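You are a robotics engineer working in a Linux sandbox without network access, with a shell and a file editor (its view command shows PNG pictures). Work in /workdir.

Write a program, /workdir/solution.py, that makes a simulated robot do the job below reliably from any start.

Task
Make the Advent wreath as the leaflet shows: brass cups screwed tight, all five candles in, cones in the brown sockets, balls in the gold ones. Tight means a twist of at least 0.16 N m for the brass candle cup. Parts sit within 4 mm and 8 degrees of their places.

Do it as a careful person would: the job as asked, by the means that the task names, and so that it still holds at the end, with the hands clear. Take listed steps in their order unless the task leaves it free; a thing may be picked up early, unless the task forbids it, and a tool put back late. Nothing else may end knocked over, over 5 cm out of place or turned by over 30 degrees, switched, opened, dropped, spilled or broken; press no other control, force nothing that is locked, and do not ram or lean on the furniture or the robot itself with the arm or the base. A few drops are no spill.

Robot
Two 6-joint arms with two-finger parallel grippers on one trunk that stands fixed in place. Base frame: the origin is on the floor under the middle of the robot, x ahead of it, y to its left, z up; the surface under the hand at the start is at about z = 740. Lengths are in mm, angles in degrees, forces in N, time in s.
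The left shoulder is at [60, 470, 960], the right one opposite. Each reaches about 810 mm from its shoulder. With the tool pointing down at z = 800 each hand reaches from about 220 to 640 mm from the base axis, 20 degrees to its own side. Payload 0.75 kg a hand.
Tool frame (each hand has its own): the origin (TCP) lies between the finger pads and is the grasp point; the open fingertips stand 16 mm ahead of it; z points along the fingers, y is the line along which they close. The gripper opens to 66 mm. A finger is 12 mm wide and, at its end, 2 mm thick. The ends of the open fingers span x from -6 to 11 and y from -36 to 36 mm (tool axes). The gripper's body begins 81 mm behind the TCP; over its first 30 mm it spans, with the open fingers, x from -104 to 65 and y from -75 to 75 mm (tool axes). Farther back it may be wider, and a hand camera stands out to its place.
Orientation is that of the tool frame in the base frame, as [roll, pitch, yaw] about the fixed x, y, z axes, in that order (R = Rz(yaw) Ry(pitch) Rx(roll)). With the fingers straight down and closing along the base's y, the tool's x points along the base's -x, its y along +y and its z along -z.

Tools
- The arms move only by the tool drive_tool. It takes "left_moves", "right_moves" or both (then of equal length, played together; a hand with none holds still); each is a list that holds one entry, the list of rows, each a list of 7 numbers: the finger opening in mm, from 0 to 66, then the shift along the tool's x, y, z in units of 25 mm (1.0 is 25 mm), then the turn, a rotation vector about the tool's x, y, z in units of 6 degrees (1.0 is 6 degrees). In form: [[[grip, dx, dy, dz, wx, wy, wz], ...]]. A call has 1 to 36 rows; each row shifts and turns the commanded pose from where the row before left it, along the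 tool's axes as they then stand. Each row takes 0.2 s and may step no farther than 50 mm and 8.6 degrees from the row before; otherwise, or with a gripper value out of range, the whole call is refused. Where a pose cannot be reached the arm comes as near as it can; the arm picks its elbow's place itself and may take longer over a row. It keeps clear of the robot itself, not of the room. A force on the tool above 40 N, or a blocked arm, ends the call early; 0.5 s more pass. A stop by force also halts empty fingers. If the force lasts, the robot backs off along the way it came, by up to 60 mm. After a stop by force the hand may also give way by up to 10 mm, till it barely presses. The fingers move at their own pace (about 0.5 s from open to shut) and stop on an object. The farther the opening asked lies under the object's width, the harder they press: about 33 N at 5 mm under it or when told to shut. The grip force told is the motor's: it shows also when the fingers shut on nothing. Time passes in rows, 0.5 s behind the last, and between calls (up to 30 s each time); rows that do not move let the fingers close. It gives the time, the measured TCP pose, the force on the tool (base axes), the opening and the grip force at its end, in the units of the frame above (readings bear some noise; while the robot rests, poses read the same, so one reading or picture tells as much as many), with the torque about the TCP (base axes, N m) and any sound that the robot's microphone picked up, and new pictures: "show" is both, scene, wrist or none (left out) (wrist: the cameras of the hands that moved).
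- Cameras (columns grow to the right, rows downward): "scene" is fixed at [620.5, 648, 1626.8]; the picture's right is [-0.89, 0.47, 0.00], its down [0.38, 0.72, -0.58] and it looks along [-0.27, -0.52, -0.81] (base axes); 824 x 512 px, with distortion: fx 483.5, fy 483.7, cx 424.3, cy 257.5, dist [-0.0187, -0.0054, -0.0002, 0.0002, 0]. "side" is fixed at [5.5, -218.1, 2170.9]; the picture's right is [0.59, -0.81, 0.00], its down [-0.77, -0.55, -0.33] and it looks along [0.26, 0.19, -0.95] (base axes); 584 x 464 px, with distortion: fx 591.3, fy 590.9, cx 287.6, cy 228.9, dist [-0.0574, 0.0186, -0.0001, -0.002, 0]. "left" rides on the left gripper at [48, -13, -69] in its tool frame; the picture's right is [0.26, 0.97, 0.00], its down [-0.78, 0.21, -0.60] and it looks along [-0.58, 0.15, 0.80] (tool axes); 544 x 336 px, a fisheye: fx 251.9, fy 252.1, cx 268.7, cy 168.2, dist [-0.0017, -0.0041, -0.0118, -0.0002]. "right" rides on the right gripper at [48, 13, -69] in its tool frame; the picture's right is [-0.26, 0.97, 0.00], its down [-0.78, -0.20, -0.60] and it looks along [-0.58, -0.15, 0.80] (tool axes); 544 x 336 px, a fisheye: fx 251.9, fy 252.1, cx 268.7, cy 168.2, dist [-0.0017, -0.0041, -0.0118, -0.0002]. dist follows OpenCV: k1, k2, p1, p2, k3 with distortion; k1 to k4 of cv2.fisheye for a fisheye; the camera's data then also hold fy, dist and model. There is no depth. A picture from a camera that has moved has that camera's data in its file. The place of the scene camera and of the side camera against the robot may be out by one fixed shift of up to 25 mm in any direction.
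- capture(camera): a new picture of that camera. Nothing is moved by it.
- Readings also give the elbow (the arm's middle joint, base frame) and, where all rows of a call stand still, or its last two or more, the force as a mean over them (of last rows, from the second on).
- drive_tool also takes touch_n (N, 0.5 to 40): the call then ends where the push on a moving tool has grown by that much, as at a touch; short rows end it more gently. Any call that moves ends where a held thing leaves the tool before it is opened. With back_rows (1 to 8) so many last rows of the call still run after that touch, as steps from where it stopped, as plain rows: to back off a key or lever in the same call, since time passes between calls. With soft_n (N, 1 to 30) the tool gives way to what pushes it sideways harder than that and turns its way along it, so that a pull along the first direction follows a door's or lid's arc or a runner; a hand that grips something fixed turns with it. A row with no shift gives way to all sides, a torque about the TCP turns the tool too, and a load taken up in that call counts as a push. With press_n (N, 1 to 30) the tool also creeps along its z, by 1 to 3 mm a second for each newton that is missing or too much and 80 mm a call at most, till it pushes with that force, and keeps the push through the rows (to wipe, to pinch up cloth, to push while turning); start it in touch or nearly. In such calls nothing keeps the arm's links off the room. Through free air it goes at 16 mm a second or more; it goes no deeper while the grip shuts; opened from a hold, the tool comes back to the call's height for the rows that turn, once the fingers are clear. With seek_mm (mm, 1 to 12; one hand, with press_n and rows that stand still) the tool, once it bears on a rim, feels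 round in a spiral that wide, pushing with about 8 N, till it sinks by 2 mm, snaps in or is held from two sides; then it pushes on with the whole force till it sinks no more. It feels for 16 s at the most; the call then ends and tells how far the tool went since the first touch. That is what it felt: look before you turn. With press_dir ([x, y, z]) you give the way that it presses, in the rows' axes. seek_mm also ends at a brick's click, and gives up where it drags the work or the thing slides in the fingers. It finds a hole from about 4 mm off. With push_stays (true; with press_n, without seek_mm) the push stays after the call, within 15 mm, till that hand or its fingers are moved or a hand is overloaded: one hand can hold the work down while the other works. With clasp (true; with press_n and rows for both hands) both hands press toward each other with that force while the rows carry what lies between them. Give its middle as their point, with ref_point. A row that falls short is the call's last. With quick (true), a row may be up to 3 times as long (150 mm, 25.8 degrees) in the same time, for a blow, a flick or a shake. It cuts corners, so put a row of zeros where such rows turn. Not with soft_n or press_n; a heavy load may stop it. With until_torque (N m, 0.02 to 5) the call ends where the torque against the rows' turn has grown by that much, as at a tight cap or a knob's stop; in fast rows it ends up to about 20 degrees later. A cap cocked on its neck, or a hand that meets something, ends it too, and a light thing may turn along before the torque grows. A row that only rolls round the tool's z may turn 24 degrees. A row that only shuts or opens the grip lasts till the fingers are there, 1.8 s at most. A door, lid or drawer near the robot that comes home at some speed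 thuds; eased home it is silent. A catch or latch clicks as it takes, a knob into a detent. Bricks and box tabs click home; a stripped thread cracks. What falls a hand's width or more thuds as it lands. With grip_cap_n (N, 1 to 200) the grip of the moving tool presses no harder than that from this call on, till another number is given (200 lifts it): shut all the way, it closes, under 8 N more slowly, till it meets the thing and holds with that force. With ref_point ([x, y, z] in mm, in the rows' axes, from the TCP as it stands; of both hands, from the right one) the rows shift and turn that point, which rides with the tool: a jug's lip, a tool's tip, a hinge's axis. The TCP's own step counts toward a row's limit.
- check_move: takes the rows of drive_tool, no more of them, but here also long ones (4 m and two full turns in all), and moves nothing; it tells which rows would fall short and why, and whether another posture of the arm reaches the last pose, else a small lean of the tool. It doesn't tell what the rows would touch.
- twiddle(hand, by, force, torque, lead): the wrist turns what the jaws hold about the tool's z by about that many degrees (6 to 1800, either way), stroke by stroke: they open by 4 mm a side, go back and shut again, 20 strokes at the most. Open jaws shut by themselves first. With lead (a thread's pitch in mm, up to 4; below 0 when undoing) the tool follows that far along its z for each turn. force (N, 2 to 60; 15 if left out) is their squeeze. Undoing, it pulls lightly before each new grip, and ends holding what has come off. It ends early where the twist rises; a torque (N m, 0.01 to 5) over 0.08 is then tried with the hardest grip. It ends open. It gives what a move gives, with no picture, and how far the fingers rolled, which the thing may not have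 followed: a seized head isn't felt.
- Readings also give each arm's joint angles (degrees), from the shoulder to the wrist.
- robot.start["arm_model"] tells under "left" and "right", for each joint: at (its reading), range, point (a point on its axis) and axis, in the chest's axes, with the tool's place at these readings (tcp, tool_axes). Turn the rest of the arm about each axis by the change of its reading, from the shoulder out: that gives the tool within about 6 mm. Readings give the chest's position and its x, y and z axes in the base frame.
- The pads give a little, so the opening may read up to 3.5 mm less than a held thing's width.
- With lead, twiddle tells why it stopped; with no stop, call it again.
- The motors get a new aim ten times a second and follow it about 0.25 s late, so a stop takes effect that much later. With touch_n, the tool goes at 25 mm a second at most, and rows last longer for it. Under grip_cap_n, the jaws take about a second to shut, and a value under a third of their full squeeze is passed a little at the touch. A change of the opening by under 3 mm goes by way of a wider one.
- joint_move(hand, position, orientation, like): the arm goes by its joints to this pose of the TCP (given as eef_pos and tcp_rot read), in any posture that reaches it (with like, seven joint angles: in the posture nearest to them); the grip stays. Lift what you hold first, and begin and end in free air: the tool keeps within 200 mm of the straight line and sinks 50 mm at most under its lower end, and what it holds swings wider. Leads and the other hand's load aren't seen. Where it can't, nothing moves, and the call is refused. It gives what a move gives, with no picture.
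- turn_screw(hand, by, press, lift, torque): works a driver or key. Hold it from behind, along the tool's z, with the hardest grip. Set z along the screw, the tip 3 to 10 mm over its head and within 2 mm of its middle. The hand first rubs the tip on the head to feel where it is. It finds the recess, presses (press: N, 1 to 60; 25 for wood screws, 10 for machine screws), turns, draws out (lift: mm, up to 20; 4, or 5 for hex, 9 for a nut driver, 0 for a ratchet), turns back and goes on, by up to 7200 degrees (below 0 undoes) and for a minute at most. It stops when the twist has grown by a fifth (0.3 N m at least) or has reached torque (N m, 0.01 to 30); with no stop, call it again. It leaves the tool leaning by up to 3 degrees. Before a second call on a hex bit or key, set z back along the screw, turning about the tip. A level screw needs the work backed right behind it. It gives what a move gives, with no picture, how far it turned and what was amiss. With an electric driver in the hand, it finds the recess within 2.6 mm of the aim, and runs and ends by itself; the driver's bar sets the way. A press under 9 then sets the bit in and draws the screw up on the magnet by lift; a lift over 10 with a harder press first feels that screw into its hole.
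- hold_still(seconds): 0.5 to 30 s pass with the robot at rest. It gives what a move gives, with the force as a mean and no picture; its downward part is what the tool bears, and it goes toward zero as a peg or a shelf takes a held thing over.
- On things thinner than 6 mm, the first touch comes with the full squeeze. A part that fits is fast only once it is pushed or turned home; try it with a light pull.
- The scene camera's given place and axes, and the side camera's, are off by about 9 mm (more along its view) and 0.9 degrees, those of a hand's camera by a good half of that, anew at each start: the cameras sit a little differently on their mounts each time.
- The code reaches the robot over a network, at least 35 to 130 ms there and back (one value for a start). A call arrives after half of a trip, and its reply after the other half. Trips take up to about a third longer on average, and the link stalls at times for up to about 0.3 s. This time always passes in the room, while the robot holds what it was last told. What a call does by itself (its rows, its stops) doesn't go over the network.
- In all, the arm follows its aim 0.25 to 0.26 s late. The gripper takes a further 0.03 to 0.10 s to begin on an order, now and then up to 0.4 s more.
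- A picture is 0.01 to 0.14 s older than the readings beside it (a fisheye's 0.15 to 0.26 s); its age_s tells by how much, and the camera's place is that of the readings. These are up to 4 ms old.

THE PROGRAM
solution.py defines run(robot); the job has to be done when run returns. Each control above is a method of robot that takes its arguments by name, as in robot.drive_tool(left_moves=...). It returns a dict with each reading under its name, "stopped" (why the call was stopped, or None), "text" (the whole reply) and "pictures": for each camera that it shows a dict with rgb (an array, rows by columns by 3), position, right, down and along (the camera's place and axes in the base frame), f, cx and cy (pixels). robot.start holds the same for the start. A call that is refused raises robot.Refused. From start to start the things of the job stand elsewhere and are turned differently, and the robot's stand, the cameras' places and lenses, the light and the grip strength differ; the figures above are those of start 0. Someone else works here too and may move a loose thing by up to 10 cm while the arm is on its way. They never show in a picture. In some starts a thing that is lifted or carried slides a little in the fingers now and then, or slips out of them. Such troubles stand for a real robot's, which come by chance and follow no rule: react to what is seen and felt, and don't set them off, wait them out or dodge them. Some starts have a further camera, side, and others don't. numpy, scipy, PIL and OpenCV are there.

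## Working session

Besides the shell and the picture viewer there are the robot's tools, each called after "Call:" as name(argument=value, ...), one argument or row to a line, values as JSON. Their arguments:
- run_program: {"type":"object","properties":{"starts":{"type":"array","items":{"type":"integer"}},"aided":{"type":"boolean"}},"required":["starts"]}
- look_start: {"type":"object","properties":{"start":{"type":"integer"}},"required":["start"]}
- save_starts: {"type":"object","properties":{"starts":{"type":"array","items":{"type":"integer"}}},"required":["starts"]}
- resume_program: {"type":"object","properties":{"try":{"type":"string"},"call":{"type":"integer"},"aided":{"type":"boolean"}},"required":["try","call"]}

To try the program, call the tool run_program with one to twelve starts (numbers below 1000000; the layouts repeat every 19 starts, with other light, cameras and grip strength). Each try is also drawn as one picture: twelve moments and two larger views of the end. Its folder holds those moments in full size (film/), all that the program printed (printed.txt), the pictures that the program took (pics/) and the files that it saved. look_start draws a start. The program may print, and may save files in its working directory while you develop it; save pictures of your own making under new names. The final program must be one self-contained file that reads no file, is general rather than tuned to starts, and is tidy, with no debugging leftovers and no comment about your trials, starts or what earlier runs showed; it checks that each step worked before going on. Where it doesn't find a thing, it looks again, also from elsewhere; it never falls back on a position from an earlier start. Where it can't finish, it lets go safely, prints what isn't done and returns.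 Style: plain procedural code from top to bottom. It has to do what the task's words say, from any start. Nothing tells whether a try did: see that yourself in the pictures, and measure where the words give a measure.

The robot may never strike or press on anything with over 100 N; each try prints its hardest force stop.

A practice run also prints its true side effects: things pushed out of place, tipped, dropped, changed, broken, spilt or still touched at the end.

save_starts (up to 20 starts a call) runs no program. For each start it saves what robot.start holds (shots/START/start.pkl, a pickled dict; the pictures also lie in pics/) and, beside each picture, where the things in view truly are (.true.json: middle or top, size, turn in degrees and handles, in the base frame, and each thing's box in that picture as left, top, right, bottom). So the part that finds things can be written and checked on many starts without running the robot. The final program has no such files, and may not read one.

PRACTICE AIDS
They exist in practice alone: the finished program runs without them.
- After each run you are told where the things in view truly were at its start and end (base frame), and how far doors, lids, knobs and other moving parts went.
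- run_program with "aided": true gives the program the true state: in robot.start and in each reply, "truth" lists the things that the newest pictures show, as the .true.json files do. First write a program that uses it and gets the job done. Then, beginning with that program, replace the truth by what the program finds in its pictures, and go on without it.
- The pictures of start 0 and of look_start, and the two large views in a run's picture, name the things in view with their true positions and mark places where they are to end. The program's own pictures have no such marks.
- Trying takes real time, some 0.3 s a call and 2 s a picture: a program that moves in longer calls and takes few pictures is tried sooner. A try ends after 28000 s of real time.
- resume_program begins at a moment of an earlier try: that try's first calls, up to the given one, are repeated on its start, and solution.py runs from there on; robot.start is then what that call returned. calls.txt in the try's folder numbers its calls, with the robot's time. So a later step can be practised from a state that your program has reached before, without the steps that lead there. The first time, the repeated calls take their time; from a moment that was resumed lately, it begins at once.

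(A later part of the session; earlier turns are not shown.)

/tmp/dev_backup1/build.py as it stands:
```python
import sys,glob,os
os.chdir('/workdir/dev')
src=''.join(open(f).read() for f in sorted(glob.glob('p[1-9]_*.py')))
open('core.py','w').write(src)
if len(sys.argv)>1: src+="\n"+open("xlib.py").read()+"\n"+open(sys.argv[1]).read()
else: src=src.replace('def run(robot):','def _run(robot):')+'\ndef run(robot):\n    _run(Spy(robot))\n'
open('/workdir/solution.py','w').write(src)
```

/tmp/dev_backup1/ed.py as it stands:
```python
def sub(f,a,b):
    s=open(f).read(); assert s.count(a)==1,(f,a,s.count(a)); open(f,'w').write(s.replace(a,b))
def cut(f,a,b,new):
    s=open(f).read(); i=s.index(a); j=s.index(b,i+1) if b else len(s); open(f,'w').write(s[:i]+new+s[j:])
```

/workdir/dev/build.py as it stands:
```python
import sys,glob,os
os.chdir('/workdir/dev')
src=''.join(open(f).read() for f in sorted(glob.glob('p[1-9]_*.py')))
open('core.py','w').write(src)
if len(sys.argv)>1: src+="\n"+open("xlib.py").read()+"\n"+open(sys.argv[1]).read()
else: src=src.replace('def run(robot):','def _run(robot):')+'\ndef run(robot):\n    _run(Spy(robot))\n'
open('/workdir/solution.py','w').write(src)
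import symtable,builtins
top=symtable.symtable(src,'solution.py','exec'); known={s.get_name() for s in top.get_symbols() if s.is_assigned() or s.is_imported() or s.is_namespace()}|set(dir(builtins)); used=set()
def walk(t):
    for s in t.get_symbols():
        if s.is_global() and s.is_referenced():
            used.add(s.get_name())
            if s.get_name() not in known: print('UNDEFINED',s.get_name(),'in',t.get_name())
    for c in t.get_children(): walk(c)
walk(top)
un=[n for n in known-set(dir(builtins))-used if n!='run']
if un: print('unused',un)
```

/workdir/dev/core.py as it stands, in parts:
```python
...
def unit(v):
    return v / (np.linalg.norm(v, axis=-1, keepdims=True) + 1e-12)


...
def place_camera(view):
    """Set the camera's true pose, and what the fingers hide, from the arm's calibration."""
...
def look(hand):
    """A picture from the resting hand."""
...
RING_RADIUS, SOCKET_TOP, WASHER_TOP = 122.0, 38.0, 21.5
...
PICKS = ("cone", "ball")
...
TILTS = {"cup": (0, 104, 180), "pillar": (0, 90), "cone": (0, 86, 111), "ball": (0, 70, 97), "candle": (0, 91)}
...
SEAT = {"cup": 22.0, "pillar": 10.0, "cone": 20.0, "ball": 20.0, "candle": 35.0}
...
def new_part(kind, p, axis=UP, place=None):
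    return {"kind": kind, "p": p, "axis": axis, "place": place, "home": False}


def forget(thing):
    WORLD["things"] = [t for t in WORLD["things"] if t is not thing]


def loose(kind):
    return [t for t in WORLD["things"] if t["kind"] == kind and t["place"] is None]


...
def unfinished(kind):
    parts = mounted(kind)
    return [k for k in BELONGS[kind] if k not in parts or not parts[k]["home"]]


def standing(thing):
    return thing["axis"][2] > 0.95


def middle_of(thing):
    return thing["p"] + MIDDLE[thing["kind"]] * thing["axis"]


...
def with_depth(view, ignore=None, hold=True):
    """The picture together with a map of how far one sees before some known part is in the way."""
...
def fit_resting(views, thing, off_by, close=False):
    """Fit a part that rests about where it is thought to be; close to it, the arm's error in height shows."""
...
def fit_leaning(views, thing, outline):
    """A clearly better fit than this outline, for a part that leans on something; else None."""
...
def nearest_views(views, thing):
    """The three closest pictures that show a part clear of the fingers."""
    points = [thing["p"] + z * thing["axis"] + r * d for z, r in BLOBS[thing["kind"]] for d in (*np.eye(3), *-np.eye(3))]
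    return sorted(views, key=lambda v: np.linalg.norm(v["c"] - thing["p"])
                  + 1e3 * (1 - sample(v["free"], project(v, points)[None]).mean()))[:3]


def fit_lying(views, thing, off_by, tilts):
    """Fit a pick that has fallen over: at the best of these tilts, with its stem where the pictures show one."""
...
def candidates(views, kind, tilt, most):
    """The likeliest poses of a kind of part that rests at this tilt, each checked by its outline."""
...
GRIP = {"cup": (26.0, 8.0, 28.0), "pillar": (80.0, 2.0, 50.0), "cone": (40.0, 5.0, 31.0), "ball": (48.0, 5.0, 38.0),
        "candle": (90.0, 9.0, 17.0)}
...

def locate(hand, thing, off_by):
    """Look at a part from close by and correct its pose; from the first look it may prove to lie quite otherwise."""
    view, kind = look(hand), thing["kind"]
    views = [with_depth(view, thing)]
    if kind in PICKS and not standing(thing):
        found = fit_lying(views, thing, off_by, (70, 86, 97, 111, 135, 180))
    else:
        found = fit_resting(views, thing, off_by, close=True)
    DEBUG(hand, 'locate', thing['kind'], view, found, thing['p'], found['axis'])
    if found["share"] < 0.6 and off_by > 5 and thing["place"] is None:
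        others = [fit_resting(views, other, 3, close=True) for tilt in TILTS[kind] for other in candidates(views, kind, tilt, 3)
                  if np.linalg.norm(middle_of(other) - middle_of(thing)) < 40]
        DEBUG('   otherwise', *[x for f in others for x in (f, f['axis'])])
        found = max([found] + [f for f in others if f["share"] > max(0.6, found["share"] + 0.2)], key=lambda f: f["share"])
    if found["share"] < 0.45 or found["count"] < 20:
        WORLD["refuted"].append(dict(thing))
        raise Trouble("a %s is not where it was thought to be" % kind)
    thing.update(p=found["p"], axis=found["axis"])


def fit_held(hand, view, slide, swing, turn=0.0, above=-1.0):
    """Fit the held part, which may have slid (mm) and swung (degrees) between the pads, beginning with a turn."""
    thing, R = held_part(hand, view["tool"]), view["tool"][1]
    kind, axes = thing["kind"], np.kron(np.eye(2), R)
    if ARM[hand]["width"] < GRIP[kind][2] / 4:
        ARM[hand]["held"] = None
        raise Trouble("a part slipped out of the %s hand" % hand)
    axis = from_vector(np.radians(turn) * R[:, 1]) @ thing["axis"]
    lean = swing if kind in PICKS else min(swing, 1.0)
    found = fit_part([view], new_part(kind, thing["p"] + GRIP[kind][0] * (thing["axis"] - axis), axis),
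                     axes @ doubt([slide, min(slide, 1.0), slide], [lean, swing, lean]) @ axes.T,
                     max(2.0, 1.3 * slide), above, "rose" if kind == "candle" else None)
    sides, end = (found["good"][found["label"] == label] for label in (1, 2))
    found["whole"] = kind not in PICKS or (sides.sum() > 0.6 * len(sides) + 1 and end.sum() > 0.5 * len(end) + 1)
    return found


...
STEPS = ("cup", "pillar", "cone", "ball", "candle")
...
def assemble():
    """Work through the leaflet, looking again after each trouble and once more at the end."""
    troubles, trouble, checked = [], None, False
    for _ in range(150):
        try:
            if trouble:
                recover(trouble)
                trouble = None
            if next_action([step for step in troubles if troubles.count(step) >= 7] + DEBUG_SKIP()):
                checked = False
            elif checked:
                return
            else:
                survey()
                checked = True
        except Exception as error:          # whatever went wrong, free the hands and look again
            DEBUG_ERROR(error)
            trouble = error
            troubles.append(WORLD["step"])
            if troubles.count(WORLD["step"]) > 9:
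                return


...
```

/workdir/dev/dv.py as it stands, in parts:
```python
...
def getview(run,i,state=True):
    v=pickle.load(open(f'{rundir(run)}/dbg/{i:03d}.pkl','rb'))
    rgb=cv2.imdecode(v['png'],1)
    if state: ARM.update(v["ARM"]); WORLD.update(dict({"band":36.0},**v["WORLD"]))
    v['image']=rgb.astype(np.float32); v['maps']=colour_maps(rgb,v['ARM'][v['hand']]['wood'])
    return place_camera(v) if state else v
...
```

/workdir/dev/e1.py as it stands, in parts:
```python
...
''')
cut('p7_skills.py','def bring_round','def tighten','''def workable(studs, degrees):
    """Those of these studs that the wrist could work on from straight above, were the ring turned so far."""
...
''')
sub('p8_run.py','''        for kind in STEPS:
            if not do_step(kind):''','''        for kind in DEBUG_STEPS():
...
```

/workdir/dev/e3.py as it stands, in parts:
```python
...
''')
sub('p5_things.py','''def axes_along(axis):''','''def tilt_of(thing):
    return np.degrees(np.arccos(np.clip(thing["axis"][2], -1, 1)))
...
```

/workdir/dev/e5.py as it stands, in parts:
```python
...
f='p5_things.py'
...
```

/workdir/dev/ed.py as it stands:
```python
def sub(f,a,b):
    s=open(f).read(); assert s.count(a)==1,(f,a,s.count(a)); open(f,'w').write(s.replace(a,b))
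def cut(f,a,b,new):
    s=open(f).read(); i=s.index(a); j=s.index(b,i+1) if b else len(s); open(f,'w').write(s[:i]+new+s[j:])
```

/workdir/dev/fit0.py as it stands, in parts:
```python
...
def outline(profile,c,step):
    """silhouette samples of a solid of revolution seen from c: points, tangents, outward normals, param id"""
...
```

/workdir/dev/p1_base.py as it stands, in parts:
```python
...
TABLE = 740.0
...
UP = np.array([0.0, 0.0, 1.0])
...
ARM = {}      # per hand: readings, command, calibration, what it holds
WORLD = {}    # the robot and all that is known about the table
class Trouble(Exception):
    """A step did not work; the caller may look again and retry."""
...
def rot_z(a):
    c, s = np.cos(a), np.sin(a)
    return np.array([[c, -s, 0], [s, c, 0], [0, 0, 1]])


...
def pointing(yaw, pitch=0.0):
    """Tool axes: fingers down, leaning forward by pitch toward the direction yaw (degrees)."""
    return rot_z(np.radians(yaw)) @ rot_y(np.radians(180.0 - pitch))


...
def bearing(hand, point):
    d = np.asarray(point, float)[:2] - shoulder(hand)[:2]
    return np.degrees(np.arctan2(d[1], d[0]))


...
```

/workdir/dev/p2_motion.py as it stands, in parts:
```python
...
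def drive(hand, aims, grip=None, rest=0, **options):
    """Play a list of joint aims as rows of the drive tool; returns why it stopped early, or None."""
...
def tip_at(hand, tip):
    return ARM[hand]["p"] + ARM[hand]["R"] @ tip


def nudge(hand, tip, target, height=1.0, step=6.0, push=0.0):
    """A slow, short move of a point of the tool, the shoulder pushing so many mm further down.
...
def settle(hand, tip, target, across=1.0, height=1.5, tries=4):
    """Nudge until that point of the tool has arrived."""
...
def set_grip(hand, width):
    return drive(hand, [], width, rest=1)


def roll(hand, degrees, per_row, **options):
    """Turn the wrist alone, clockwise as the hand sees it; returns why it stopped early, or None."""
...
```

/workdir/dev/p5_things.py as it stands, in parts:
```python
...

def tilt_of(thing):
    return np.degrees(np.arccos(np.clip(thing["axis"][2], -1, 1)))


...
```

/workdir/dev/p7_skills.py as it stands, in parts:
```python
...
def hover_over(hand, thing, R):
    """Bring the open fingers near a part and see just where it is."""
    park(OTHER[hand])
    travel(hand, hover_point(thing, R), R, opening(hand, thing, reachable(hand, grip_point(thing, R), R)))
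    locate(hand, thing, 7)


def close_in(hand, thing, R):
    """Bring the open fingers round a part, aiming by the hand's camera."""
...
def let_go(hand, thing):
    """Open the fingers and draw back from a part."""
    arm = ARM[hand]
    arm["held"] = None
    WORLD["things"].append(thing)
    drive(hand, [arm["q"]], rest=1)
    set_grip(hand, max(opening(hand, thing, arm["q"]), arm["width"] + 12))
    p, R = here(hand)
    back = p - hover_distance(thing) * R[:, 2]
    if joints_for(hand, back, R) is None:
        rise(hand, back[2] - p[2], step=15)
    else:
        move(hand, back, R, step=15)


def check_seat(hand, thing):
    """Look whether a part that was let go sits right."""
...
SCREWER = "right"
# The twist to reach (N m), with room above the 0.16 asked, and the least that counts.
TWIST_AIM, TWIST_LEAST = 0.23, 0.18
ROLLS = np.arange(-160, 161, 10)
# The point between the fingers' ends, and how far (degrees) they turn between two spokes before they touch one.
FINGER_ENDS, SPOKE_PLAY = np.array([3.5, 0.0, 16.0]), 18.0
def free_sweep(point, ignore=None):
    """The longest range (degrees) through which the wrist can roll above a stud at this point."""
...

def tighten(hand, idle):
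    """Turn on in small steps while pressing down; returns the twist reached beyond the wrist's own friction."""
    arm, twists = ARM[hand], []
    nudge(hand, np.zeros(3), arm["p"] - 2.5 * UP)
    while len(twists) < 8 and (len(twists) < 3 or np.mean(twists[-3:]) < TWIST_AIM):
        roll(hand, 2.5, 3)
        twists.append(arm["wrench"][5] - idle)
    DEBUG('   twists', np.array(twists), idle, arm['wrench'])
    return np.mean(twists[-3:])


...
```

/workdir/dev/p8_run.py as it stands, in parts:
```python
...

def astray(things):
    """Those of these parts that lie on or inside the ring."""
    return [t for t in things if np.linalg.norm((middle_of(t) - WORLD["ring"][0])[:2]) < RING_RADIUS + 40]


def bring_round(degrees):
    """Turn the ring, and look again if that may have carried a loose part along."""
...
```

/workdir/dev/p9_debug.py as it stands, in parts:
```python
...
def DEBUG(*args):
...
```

```bash
cd /workdir/runs; d=$(ls -d 030*); echo $d; grep -A3 EXP $d/debug.txt | sed -E 's/ +/ /g; s/0\./\./g' | grep -v '^--'
```

```text
030_start325
c33 t399 EXP 3.50 32 0 rel [ 5.27 -.02 15.37] [ 8.52 .32 14.99] 
 T [ .01 -.05 -.02 .09 .18 .24 .18 .21 .29 .19] 
 W [28.1 28. 27.4 27.4 27.5 27.5 27.5 27.6 27.6 27.5] 
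 F [4.7 6.2 7.9 3.8 3.8 5.2 2.4 4.7 3.6 5.4]
c67 t426 EXP 0 32 0 rel [ .62 .08 13.47] [ 3.05 .09 12.89] 
 T [ .15 .06 .05 .02 -.03 -.02 .11 .23 .25 .19] 
 W [28.1 28.1 28. 28.3 27.8 27.4 27.4 27.4 27.4 27.6] 
 F [3.1 4.3 5.1 6.6 3.7 2.8 6.2 3.1 4.1 5.1]
c102 t453 EXP 6 32 0 rel [ 8.67 .13 15.86] None 
 T [ .08 -.07 .03 .04 -.1 -.15 -.03 -.05 -.04 -.02] 
 W [27.9 26.7 25.6 25.2 . . . . . . ] 
 F [ 3.8 1.9 .2 .3 .6 .1 -.7 .5 .4 . ]
c130 t475 EXP 3.50 20 1 rel [ 4.5 -.02 .9 ] [4.79 .74 .92] 
 T [.25 .22 .28 .35] 
 W [38.7 38.6 38.6 38.7] 
 F [5.4 4.8 4.5 4.6]
c163 t501 EXP -2.50 32 0 rel [ .06 -.15 13.56] [-4.92 -.31 13.68] 
 T [.12 .22 .2 .13 .06 .01 .01 .1 .14 .15] 
 W [28.1 28. 28. 28.1 27.9 27.6 27.5 27. 27.1 27.1] 
 F [.8 4.7 5.3 4.4 5.5 2.8 3.8 4.1 4.4 4.5]
c194 t524 EXP 3.50 38 0 rel [ 4.6 .74 21.1 ] [ 7.84 -.51 2.22] 
 T [ .22 .17 .07 .14 .03 .09 .01 .04 -.04 .11] 
 W [27.8 28.1 28.2 28.2 28.4 28.2 27.7 27.9 27.6 27.7] 
 F [3. 4.4 4.1 2.3 5.8 2.8 2.6 2.8 3.3 3.7]
c226 t549 EXP 3.50 32 0 rel [ 3.8 .16 13.65] [ 6.01 -.3 11.96] 
 T [ .19 .14 .12 .06 .03 .07 -.03 -.08 .08 .17] 
 W [27.9 27.9 28. 28. 28. 27.9 28. 27.8 27.7 27.7] 
 F [3.8 4.5 6.6 4.8 7.5 2.9 5.1 .1 3.4 1.6]
c263 t578 EXP 0 38 0 rel [ .24 -.04 15.04] [-5.76 -.12 14.8 ] 
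 T [.16 .18 .19 .21 .01 .13 .01 .08 .08 .09] 
 W [27.8 27.9 27.8 27.8 27.7 27.6 27.1 27.3 27.3 27.3] 
 F [4. 4.9 5.3 5.4 6.3 4.6 4.1 4.3 2.9 4.5]
c294 t602 EXP 3.50 20 1 rel [ 3.71 -.33 .13] [ 7.06 -.29 -.33] 
 T [.21 .17 .2 .32 .38] 
 W [38.8 38.7 38.6 38.7 38.7] 
 F [4.7 4.2 3.7 3. 3.7]
c326 t626 EXP 2 30 0 rel [ 3.24 .1 1.19] [ 6.83 -.45 9.71] 
 T [ .18 .13 .13 .09 .11 .11 .05 -.03 -.06 .11] 
 W [27.7 28.1 28.4 28.4 28.4 28.4 27.8 28. 27.3 27.3] 
 F [4.9 4.8 3.8 5.5 4. 2.5 3.2 5.3 1.4 5.3]
```

```bash
cd /workdir/dev; ./lg2 030_start325 100 330 "locate|miss|EXP|ring" 150 | sed 's/right locate cup//' | head -80
```

```text
c102 #15  [n6 s0.05 p[338.7 21. 764.6]] [339.54 23.27 764.87] [-0.06 -0.03 1. ]
c102 EXP 6 32 0 rel [8.67 0.13 15.86] None 
c105 #16 right ring [n229 s0.92 p[422.2 -67.6 740.1]] [-0.02 0.06 3.77]
c109 #17  [n88 s0.84 p[330.9 13. 764.2]] [330.43 12.79 762. ] [-0.04 -0.02 1. ]
c112 #18  [n123 s0.83 p[329.4 12. 764.6]] [330.95 13.04 764.21] [-0.03 -0.03 1. ]
c112 miss [-0.86 -0.67 -4.14]
c113 miss [-1.09 -1. -2.24]
c114 miss [-0.98 -0.9 -1.94]
c115 miss [-0.11 -0.56 -1.27]
c116 miss [2.36 4.05 -15.31]
c117 miss [-0.18 -1.01 -2.05]
c118 miss [-0.17 -0.78 -0.46]
c120 #19  [n140 s0.78 p[329.6 12.6 764.1]] [329.37 12.02 764.6 ] [-0.03 -0.03 1. ]
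c130 #20  [n150 s0.79 p[329.6 13.1 764.1]] [329.59 12.58 764.08] [-0.03 -0.02 1. ]
c130 EXP 3.50 20 1 rel [4.5 -0.02 0.9 ] [4.79 0.74 0.92] 
c133 #21 right ring [n254 s0.88 p[422.1 -67.3 740.2]] [0.08 0.15 3.73]
c136 #22  [n91 s0.80 p[330.3 13.1 764.9]] [330.41 13.17 762. ] [-0.02 -0.03 1. ]
c140 #23  [n136 s0.85 p[329.7 13. 764.9]] [330.26 13.11 764.88] [-0.03 -0.03 1. ]
c140 miss [0.35 1.08 0.41]
c141 miss [-0.15 -0.38 -1.95]
c142 miss [-1.04 -1.32 -1.98]
c143 miss [-0.83 -1.66 -1.88]
c144 miss [-0.73 -1.66 -1.78]
c147 #24  [n123 s0.76 p[329.5 13.1 764.7]] [329.67 13.05 764.88] [-0.03 -0.03 1. ]
c163 #25  [n138 s0.87 p[332.3 18.3 764.6]] [329.48 13.12 764.71] [-0.05 -0.02 1. ]
c163 EXP -2.50 32 0 rel [0.06 -0.15 13.56] [-4.92 -0.31 13.68] 
c166 #26 right ring [n287 s0.89 p[422.1 -64.7 740.2]] [0.06 0.03 2.04]
c169 #27  [n87 s0.81 p[332.9 18.7 764.8]] [332.8 18.46 762. ] [-0.03 -0.02 1. ]
c172 #28  [n118 s0.79 p[332.6 18.4 764.8]] [332.9 18.67 764.79] [-0.03 -0.04 1. ]
c172 miss [0.68 0.55 -3.75]
c173 miss [-0.16 0.12 -0.89]
c174 miss [2.48 5.18 3.63]
c175 miss [-0.78 0.08 -1.42]
c176 miss [-0.64 0.16 0.63]
c178 #29  [n113 s0.80 p[332.8 18.4 764.8]] [332.58 18.37 764.83] [-0.04 -0.03 1. ]
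c194 #30  [n117 s0.80 p[331.5 17. 764.7]] [332.79 18.36 764.76] [-0.05 -0.01 1. ]
c194 EXP 3.50 38 0 rel [4.6 0.74 21.1 ] [7.84 -0.51 20.22] 
c197 #31 right ring [n268 s0.91 p[421.3 -66.6 740.9]] [-0.07 0.07 2.29]
c200 #32  [n88 s0.79 p[332. 17.1 764.2]] [331.63 16.2 762. ] [-0.03 -0.03 1. ]
c204 #33  [n119 s0.80 p[331.5 16.9 764.7]] [332.04 17.09 764.25] [-0.03 -0.03 1. ]
c204 miss [-1.79 -0.69 -3.85]
c205 miss [-1.38 -0.69 -1.73]
c206 miss [0.63 0.33 -1.73]
c207 miss [2.74 2.87 -4. ]
c208 miss [0.03 0.19 -0.63]
c210 #34  [n122 s0.80 p[331.1 16.9 764.5]] [331.47 16.95 764.72] [-0.03 -0.03 1. ]
c226 #35  [n139 s0.85 p[329.6 15.4 764.2]] [331.13 16.92 764.5 ] [-0.04 -0.01 1. ]
c226 EXP 3.50 32 0 rel [3.8 0.16 13.65] [6.01 -0.3 11.96] 
c229 #36 right ring [n270 s0.89 p[420.5 -66.8 740.4]] [-0. 0.07 2.69]
c232 #37  [n92 s0.82 p[330.6 15.8 764.2]] [330.24 15.35 762. ] [-0.05 -0.03 1. ]
c236 #38  [n121 s0.82 p[330.1 16. 765. ]] [330.62 15.8 764.16] [-0.04 -0.04 1. ]
c236 miss [0.9 2.2 -4.14]
c237 miss [-0.79 -1.03 -4.29]
c238 miss [-0.78 -1.12 -4.09]
c239 miss [-0.59 -0.41 -3.07]
c241 miss [0.32 -0.67 3.24]
c242 miss [0.76 2.41 3.34]
c243 miss [-0.35 0.05 1.69]
c244 miss [-0.25 -0.08 1.07]
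c247 #39  [n123 s0.80 p[329.4 15.1 764.7]] [330.07 15.98 764.95] [-0.03 -0.03 1. ]
c263 #40  [n129 s0.83 p[330.6 18.1 764.6]] [329.4 15.08 764.73] [-0.05 -0.02 1. ]
c263 EXP 0 38 0 rel [0.24 -0.04 15.04] [-5.76 -0.12 14.8 ] 
c266 #41 right ring [n294 s0.89 p[420.6 -65.6 740.5]] [0.07 0. 1.66]
c269 #42  [n88 s0.84 p[331.6 18.6 764.8]] [331.84 18.17 762. ] [-0.03 -0.02 1. ]
c272 #43  [n119 s0.77 p[330.9 18.3 764.9]] [331.55 18.57 764.76] [-0.03 -0.04 1. ]
c272 miss [0.93 1.52 -1.74]
c273 miss [0.83 1.18 -1.86]
c274 miss [0.84 1.09 -1.96]
c275 miss [0.66 0.78 -2.28]
c277 miss [3.17 4.33 -14.53]
c278 miss [0.26 -0.05 -1.89]
c279 miss [-0.28 -1.04 0.44]
c280 miss [1.05 1.49 0.47]
c283 #44  [n140 s0.75 p[330.8 18.4 763.8]] [330.87 18.28 764.92] [-0.03 -0.03 1. ]
c294 #45  [n133 s0.76 p[330.1 17.7 763.7]] [330.81 18.35 763.76] [-0.04 -0.02 1. ]
c294 EXP 3.50 20 1 rel [3.71 -0.33 0.13] [7.06 -0.29 -0.33] 
c297 #46 right ring [n260 s0.88 p[419.5 -65.9 740.5]] [0.07 0.15 1.88]
c300 #47  [n93 s0.83 p[330.2 17.4 765. ]] [330.49 17.52 762. ] [-0.02 -0.02 1. ]
c304 #48  [n120 s0.82 p[330.3 18. 765. ]] [330.16 17.43 765.03] [-0.03 -0.03 1. ]
c304 miss [-0.28 -0.29 -5.68]
```

```bash
cd /workdir/dev; cat > /tmp/e22.py <<'EOF'
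import sys; sys.path.insert(0,'/workdir/dev')
from ed import *
sub('p7_skills.py','''TWIST_AIM, TWIST_LEAST = 0.23, 0.18
''','''TWIST_AIM, TWIST_LEAST = 0.23, 0.2
# The squeeze (N) that the pads need to hold that twist on a cup's narrow sleeve.
FIRM_SQUEEZE = 26.0
''')
cut('p7_skills.py','def tighten(hand, idle):',None,'''def shut_on_cup(hand, width):
    set_grip(hand, 0)
    if abs(ARM[hand]["width"] - width) > 4:
        raise Trouble("the fingers did not close well on a cup")


def run_down(hand, low, high):
    """Turn a cup in strokes of the wrist till it stops; returns the twist that the wrist's own friction takes."""
    arm, turned, idle = ARM[hand], 0, [0.1]
    while turned < 1800:
        set_grip(hand, 40)
        roll(hand, low - np.degrees(arm["q"][5]), 23)
        shut_on_cup(hand, GRIP["cup"][2])
        stopped = roll(hand, high - low - 15, 12 if turned < 500 else 9, until_torque=0.12)
        turned += np.degrees(arm["q"][5]) - low
        DEBUG('stroke', turned, arm['p'] - [0, 0, 765], arm['wrench'], arm['width'], stopped and stopped[:60])
        if stopped:
            return np.mean(idle)
        idle.append(np.clip(arm["wrench"][5], 0.06, 0.13))
    raise Trouble("a cup does not take the thread")


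def grip_collar(hand, cup, R):
    """Take a cup by its wide collar, where the pads hold a greater twist than on its sleeve."""
    let_go(hand, cup)
    hover_over(hand, cup, R)
    close_in(hand, cup, R)
    set_grip(hand, 52)
    settle(hand, FINGER_ENDS, np.r_[cup["p"][:2], TABLE + SEAT["cup"] + 5], height=1.2)
    drive(hand, [ARM[hand]["q"]])
    shut_on_cup(hand, 39)
    DEBUG('collar', tip_at(hand, FINGER_ENDS) - cup['p'], ARM[hand]['p'], ARM[hand]['width'], ARM[hand]['wrench'])


def tighten(hand, idle):
    """Turn on in small steps while pressing down; returns the greatest twist held over three of them."""
    arm, twists, held = ARM[hand], [], 0.0
    nudge(hand, np.zeros(3), arm["p"] - 2.5 * UP)
    while len(twists) < 8 and held < TWIST_AIM:
        roll(hand, 2.5, 3)
        twists.append(arm["wrench"][5] - idle)
        held = max(held, sum(twists[-3:]) / 3)
    DEBUG('   twists', np.array(twists), idle, arm['wrench'])
    return held


def screw_tight(cup):
    """Turn a cup home and measure its twist."""
    hand, arm = SCREWER, ARM[SCREWER]
    low, high = free_sweep(cup["p"], cup)
    down = pointing(bearing(hand, cup["p"]))
    for _ in range(3):
        now = np.degrees(arm["q"][5]) if np.linalg.norm(arm["p"] - cup["p"]) < 150 else 0
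        R = down @ rot_z(np.radians(np.clip(now, low, high)))
        hover_over(hand, cup, R)
        close_in(hand, cup, R)
        idle = run_down(hand, low, high)
        twist = tighten(hand, idle) if arm["squeeze"] > FIRM_SQUEEZE else 0.0
        if twist < TWIST_LEAST:
            grip_collar(hand, cup, down @ rot_z(np.radians((low + high) / 2 - 10)))
            twist = tighten(hand, idle)
        let_go(hand, cup)
        if twist >= TWIST_LEAST:
            DEBUG('tight', 1, twist)
            cup["home"] = True
            return check_seat(hand, cup)
    raise Trouble("a cup does not get tight")
''')
sub('p7_skills.py','''    arm["held"] = None
    WORLD["things"].append(thing)
''','''    arm["held"] = None
    forget(thing)
    WORLD["things"].append(thing)
''')
EOF
python3 /tmp/e22.py; python3 build.py; cat g10.py; grep -h "stroke" ../runs/02[5689]_*/debug.txt | grep stopped | awk '{print int($4/100)*100}' | sort -n | uniq -c;  grep -h "stroke" ../runs/02[5689]_*/debug.txt | grep stopped | sed -E 's/.*hand\): //' | sort | uniq -c
```

```text
unused ['slices', 'SOUNDS', '_time']
from dv import *
import core,re,glob,os,sys
core.DEBUG=lambda *a:None
ds=sorted(glob.glob('/workdir/runs/02[68]_*'))+['/workdir/runs/023_start138']
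for d in ds:
    run=os.path.basename(d); res=[]
    for least in (0.55,0.68):
        getview(run,32); W=dict(WORLD); views=[place_camera(getview(run,i,False)) for i in range(19,33)]
        WORLD['things']=[]; wipe_fittings(views); list_loose(views,1,least); list_loose(views,3,0.07)
        res.append(WORLD['things'])
    same=lambda a,b: a['kind']==b['kind'] and np.linalg.norm(a['p']-b['p'])<6 and a['axis']@b['axis']>.95
    diff=[(k,t['kind'],t['p'].round(),round(tilt_of(t))) for k in (0,1) for t in res[k] if not any(same(t,u) for u in res[1-k])]
    print(run,len(res[0]),len(res[1]),diff,flush=True)
      6 0
      6 100
    143 1000
     32 1100
      5 1200
      2 1300
    154 the torque grew by the amoun
     40 the torque grew by the amount
```

```bash
cd /workdir/dev; cat > g11.py <<'EOF'
from dv import *
import core,time
run='029_start310'
for last in (86,101,116):
    getview(run,last); views=[place_camera(getview(run,i,False)) for i in range(last-13,last+1)]
    cup=[t for t in loose('cup') if t['p'][1]>0][0]; forget(cup); views=[with_depth(v) for v in views]
    near=nearest_views(views,cup); m=middle_of(cup); print(last,cup['p'],cup['axis'],cup['share'])
    close=getview(run,last+1,False); close=with_depth(place_camera(close))
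    for name,vs in (('survey',near),('close',[close])):
      for ax in (UP,-UP):
        t=new_part('cup',m-20*ax,ax); f=fit_leaning(vs,t,{'share':0})
        print('   ',name,ax[2],f and (round(f['share'],2),f['count'],f['p'],f['axis']))
EOF
python3 g11.py
```

```text
86 [272.82  95.84 791.96] [ 0.01 -0.   -1.  ] 0.6127906976744185
    survey 1.0 (np.float64(0.7), 97, array([274.42,  94.27, 764.84]), array([-0.01, -0.02,  1.  ]))
    survey -1.0 (np.float64(0.77), 99, array([271.79,  95.87, 788.9 ]), array([ 0.16, -0.03, -0.99]))
    close 1.0 (np.float64(0.82), 99, array([273.91,  92.85, 764.37]), array([-0.06,  0.27,  0.96]))
    close -1.0 None
101 [274.73  93.67 760.23] [0. 0. 1.] 0.7716535433070866
    survey 1.0 (np.float64(0.86), 111, array([274.15,  93.87, 765.06]), array([-0.04,  0.05,  1.  ]))
    survey -1.0 (np.float64(0.76), 93, array([270.24,  96.39, 789.67]), array([ 0.34, -0.  , -0.94]))
    close 1.0 (np.float64(0.81), 91, array([273.75,  92.21, 767.55]), array([-0.06,  0.29,  0.96]))
    close -1.0 (np.float64(0.66), 65, array([273.54,  95.59, 787.47]), array([-0.04, -0.06, -1.  ]))
116 [274.05  95.21 760.35] [0. 0. 1.] 0.5692307692307692
    survey 1.0 (np.float64(0.76), 107, array([273.63,  92.48, 764.75]), array([0.  , 0.27, 0.96]))
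    survey -1.0 (np.float64(0.66), 85, array([270.73,  95.51, 789.27]), array([ 0.21,  0.1 , -0.97]))
    close 1.0 (np.float64(0.79), 89, array([273.87,  92.4 , 767.56]), array([-0.06,  0.3 ,  0.95]))
    close -1.0 (np.float64(0.7), 68, array([270.97,  96.14, 786.38]), array([ 0.46, -0.08, -0.88]))
```

```bash
cd /workdir/dev; cat > /tmp/e23.py <<'EOF'
import sys; sys.path.insert(0,'/workdir/dev')
from ed import *
cut('p7_skills.py','def locate(hand, thing, off_by):','def fit_held(','''def fit_afresh(views, thing, outline):
    """This outline or a clearly better one, of a part that rests or leans near there in any way."""
    kind = thing["kind"]
    guesses = [guess for tilt in TILTS[kind] for guess in candidates(views, kind, tilt, 3)
               if np.linalg.norm(middle_of(guess) - middle_of(thing)) < 40]
    fits = [fit_resting(views, guess, 3, close=True) for guess in guesses]
    best = max([outline] + [f for f in fits if f["share"] > max(0.6, outline["share"] + 0.2)], key=lambda f: f["share"])
    fits = [fit_leaning(views, guess, best) for guess in (thing, *guesses) if best["share"] < 0.7]
    DEBUG('   otherwise', *[x for f in (best, *fits) if f for x in (f, f['axis'])])
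    return max(filter(None, [best] + fits), key=lambda f: f["share"])


def locate(hand, thing, off_by):
    """Look at a part from close by and correct its pose; from the first look it may prove to lie quite otherwise."""
    view, kind = look(hand), thing["kind"]
    views = [with_depth(view, thing)]
    if kind in PICKS and not standing(thing):
        found = fit_lying(views, thing, off_by, (70, 86, 97, 111, 135, 180))
    else:
        found = fit_resting(views, thing, off_by, close=True)
    DEBUG(hand, 'locate', thing['kind'], view, found, thing['p'], found['axis'])
    if found["share"] < 0.6 and off_by > 5 and thing["place"] is None:
        found = fit_afresh(views, thing, found)
    if found["share"] < 0.45 or found["count"] < 20:
        WORLD["refuted"].append(dict(thing))
        raise Trouble("a %s is not where it was thought to be" % kind)
    thing.update(p=found["p"], axis=found["axis"])


''')
sub('p8_run.py','''    """Work through the leaflet, looking again after each trouble and once more at the end."""
    troubles, trouble, checked = [], None, False
    for _ in range(150):
        try:
''','''    """Work through the leaflet, looking again after each trouble and once more at the end.
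    A step is given up after seven troubles with no headway."""
    troubles, trouble, checked, fewest = [], None, False, np.inf
    for _ in range(150):
        missing = sum(len(unfinished(kind)) for kind in STEPS)
        if missing < fewest:
            troubles, fewest = [step for step in troubles if step != WORLD["step"]], missing
        try:
''')
EOF
python3 /tmp/e23.py; python3 build.py; cat > g12.py <<'EOF'
# replay all first looks with share<0.6 of loose things
from dv import *
import core,re,glob,os,time
core.DEBUG=lambda *a:None
for d in sorted(glob.glob('/workdir/runs/02[35689]_*')):
    run=os.path.basename(d)
    if not os.path.exists(d+'/debug.txt'): continue
    first=False
    for l in open(d+'/debug.txt'):
        m=re.search(r' pick \w+ (\w+) \[(.*?)\] \[(.*?)\] (\w+)',l)
        if m: first=m.group(4)=='None'; kind=m.group(1); p=np.array(m.group(2).split(),float); ax=unit(np.array(m.group(3).split(),float))
        m=re.search(r'#(\d+) \w+ locate (\w+) \[n(\d+) s([\d.]+)',l)
        if m:
            if first and float(m.group(4))<0.6 and os.path.exists(d+'/dbg/%03d.pkl'%int(m.group(1))):
                v=getview(run,int(m.group(1))); WORLD.setdefault('refuted',[])
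                t=min(loose(kind),key=lambda t:np.linalg.norm(t['p']-p)); t.update(p=p,axis=ax); views=[with_depth(v,t)]
                f=fit_lying(views,t,7,(70,86,97,111,135,180)) if kind in PICKS and not standing(t) else fit_resting(views,t,7,close=True)
                t0=time.time(); g=fit_afresh(views,t,f)
                print(run,m.group(1),kind,'%.2f'%f['share'],f['p'].round(),f['axis'],'' if g is f else ('-> %.2f n%d'%(g['share'],g['count']),g['p'].round(),g['axis']),'%.1fs'%(time.time()-t0),flush=True)
            first=False
EOF
timeout 550 python3 g12.py 2>&1 | sed 's/array//g' | cut -c1-190
```

```text
unused ['SOUNDS', 'slices', '_time']
023_start134 186 cone 0.94 [576. 400. 772.] [ 0.93  0.02 -0.37]  0.2s
023_start134 206 cone 0.87 [548. 437. 771.] [ 0.51  0.78 -0.36]  0.4s
023_start134 225 cone 0.85 [548. 318. 773.] [ 0.47  0.8  -0.36]  0.4s
023_start134 240 cone 0.92 [548. 318. 771.] [ 0.48  0.8  -0.37]  0.4s
023_start134 255 cone 0.93 [548. 318. 771.] [ 0.48  0.8  -0.37]  0.4s
023_start135 279 ball 0.00 [489. 167. 740.] [0. 0. 1.]  0.5s
023_start137 62 cup 0.00 [ 620. -320.  740.] [0. 0. 1.]  0.1s
023_start138 85 cup 0.57 [ 314. -318.  739.] [ 0. -0.  1.]  0.6s
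023_start138 199 candle 0.00 [ 257. -298.  752.] [0.75 0.63 0.19]  0.1s
025_start150 203 cone 0.23 [514. 476. 753.] [-0.84  0.54  0.08] ('-> 0.93 n150', ([517., 470., 754.]), ([-0.56,  0.83,  0.04])) 0.4s
025_start161 132 cup 0.55 [ 370. -362.  739.] [0. 0. 1.]  0.7s
025_start163 79 cone 0.52 [198.  87. 741.] [-0. -0.  1.]  1.2s
026_start171 69 cup 0.00 [ 212. -312.  740.] [0. 0. 1.]  0.2s
026_start176 33 cup 0.25 [314. 118. 740.] [-0. -0.  1.] ('-> 0.93 n92', ([318., 114., 741.]), ([-0.29,  0.18,  0.94])) 0.5s
026_start180 91 cup 0.59 [ 371. -363.  741.] [-0.  0.  1.]  0.4s
026_start184 85 cup 0.00 [ 254. -321.  735.] [-0.04  0.05  1.  ]  0.2s
026_start186 66 cup 0.00 [ 710. -391.  740.] [0. 0. 1.]  0.1s
026_start187 43 cup 0.00 [ 606. -284.  740.] [0. 0. 1.]  0.2s
026_start187 106 cone 0.59 [298. 153. 744.] [-0.  0.  1.] ('-> 0.80 n111', ([301., 156., 740.]), ([-0.02,  0.01,  1.  ])) 0.7s
026_start189 69 cup 0.50 [ 610. -324.  735.] [0.23 0.27 0.93] ('-> 0.93 n115', ([ 612., -322.,  738.]), ([ 0., -0.,  1.])) 0.2s
028_start304 50 cup 0.54 [332. -36. 764.] [ 0.64  0.72 -0.27]  0.5s
028_start304 66 cup 0.56 [ 404. -284.  737.] [ 0. -0.  1.]  0.5s
028_start306 103 cup 0.36 [ 424. -411.  744.] [-0.32 -0.25  0.91] ('-> 0.71 n77', ([ 415., -415.,  735.]), ([0.03, 0.02, 1.  ])) 0.4s
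028_start307 108 pillar 0.38 [ 365. -304.  739.] [ 0.   -0.01  1.  ] ('-> 0.83 n227', ([ 352., -317.,  741.]), ([-0.01,  0.01,  1.  ])) 0.2s
028_start309 33 cup 0.34 [311. 119. 741.] [0. 0. 1.] ('-> 0.93 n81', ([315., 115., 753.]), ([ 0.31, -0.04, -0.95])) 0.4s
028_start309 48 cup 0.34 [311. 120. 740.] [-0. -0.  1.] ('-> 0.93 n92', ([317., 113., 742.]), ([-0.21,  0.21,  0.95])) 0.4s
028_start310 90 cup 0.17 [264. 107. 783.] [ 0.03 -0.97 -0.25] ('-> 0.73 n67', ([271., 120., 739.]), ([-0.12, -0.41,  0.9 ])) 0.4s
028_start310 105 cup 0.58 [267. 105. 762.] [-0.  0.  1.] ('-> 0.85 n93', ([267., 104., 765.]), ([-0.07,  0.11,  0.99])) 0.4s
029_start310 87 cup 0.33 [273.  98. 792.] [ 0.  0. -1.] ('-> 0.83 n101', ([274.,  93., 765.]), ([-0.06,  0.26,  0.96])) 0.5s
029_start310 102 cup 0.40 [274.  93. 760.] [-0.  0.  1.] ('-> 0.80 n90', ([274.,  92., 767.]), ([-0.05,  0.29,  0.95])) 0.4s
029_start310 117 cup 0.28 [274.  95. 761.] [0. 0. 1.] ('-> 0.80 n90', ([274.,  92., 768.]), ([-0.06,  0.29,  0.95])) 0.4s
029_start310 132 cup 0.38 [273.  97. 794.] [ 0.01 -0.   -1.  ] ('-> 0.87 n106', ([274.,  93., 765.]), ([-0.07,  0.26,  0.96])) 0.4s
029_start321 35 cup 0.00 [ 432. -276.  740.] [0. 0. 1.]  0.2s
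029_start322 87 cup 0.52 [ 474. -324.  762.] [-0.98 -0.11 -0.19] ('-> 0.95 n126', ([ 474., -324.,  758.]), ([-0.99, -0.14,  0.05])) 0.4s
029_start326 71 cup 0.00 [ 448. -379.  740.] [-0. -0.  1.]  0.2s
```

```bash
cd /workdir/dev; sed -i "s/'%.1fs'%(time.time()-t0)/'dot %.3f'%(unit(v['c']-g['p']-20*g['axis'])@g['axis'])/" g12.py; timeout 550 python3 g12.py 2>&1 | sed 's/array//g' | grep -e '->' | grep cup | awk '{print $1,$2,$NF}'
```

```text
026_start176 33 0.993
026_start189 69 0.838
028_start306 103 0.875
028_start309 33 -0.982
028_start309 48 0.993
028_start310 90 0.976
028_start310 105 0.981
029_start310 87 0.791
029_start310 102 0.978
029_start310 117 0.978
029_start310 132 0.799
029_start322 87 0.486
```

```bash
cd /workdir/dev; cat > /tmp/e24.py <<'EOF'
import sys; sys.path.insert(0,'/workdir/dev')
from ed import *
a='''def astray(things):
    """Those of these parts that lie on or inside the ring."""
    return [t for t in things if np.linalg.norm((middle_of(t) - WORLD["ring"][0])[:2]) < RING_RADIUS + 40]


'''
sub('p8_run.py',a,'')
sub('p5_things.py','def tilt_of(thing):',a+'def tilt_of(thing):')
sub('p7_skills.py','''    DEBUG('   otherwise', *[x for f in (best''','''    if kind == "cup" and not astray([thing]):       # seen along its axis, it might as well be a fallen ball
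        fits = [f for f in fits if f and abs(unit(views[0]["c"] - f["p"]) @ f["axis"]) < 0.95]
    DEBUG('   otherwise', *[x for f in (best''')
EOF
python3 /tmp/e24.py; python3 build.py; python3 - <<'EOF'
S=[325,136,161,180,151,144,146,142,324,184,310,150]
print([s%19 for s in S])
open('steps.txt','w').write(repr({s:('cup',) for s in S})); open('topple.txt','w').write(repr({325:('cup','cup')})); open('drops.txt','w').write(repr({310:('cup','cup','pillar')}))
EOF
for r in 320 321 322 323 324 326; do echo "== $r"; ./lg2 029_start$r 100 900 "TRUE| pick |set down|TROUB" 110 | grep -v "\[0. 0. 1.\] None" | sed -E "s/'name': //"; done
```

```text
unused ['SOUNDS', 'slices', '_time']
[2, 3, 9, 9, 18, 11, 13, 9, 1, 13, 6, 17]
== 320
c437 pick right cup [675.34 -300.96 762.83] [0.23 -0.94 -0.24] None 180
c450 set down [280.59 -240. 762.31] [0.97 0. -0.24]
c459 pick right cup [280.59 -240. 762.31] [0.97 0. -0.24] None 86
c469 set down [365.74 -389.93 751.47] [-0.29 0.5 0.82]
== 321
== 322
c171 TRUE {'brass candle cup', 'centre': [461.0, -326.0, 760.0], yaw: -82.0, 'tilt': 90, 
c422 pick right cup [475.2 -324.97 763.06] [-0.97 -0.13 -0.23] None 60
c432 set down [360. -340. 740.] [0. 0. 1.]
== 323
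c459 pick right cup [495.63 -189.69 762.09] [-0.96 0.14 -0.23] None 180
c469 set down [250.3 -216.81 762.31] [0.49 0.84 -0.24]
c479 pick right cup [250.3 -216.81 762.31] [0.49 0.84 -0.24] None 86
c487 set down [600. -351.47 751.47] [0. 0.57 0.82]
== 324
c171 TRUE {'white pillar candle', 'centre': [374.0, -440.0, 765.0], yaw: -178.0, 'tilt': 90, 
c432 pick right cup [406.7 -230.52 760.71] [-0.78 -0.59 -0.23] None 60
c442 set down [309.93 -245.74 751.47] [-0.5 0.29 0.82]
c622 pick right pillar [375.87 -489.95 763.5 ] [-0.04 1. -0.01] None 86
c631 set down [360. -360. 740.] [0. 0. 1.]
== 326
c174 TRUE {'brass candle cup', 'centre': [349.0, -462.0, 758.0], yaw: 72.0, 'tilt': 103, 
c321 TROUBLE a cup is not where it was thought to be
c482 pick right cup [359.43 -448.44 762.19] [-0.61 -0.76 -0.23] None 75
c492 set down [340. -291.47 751.47] [0. 0.57 0.82]
```

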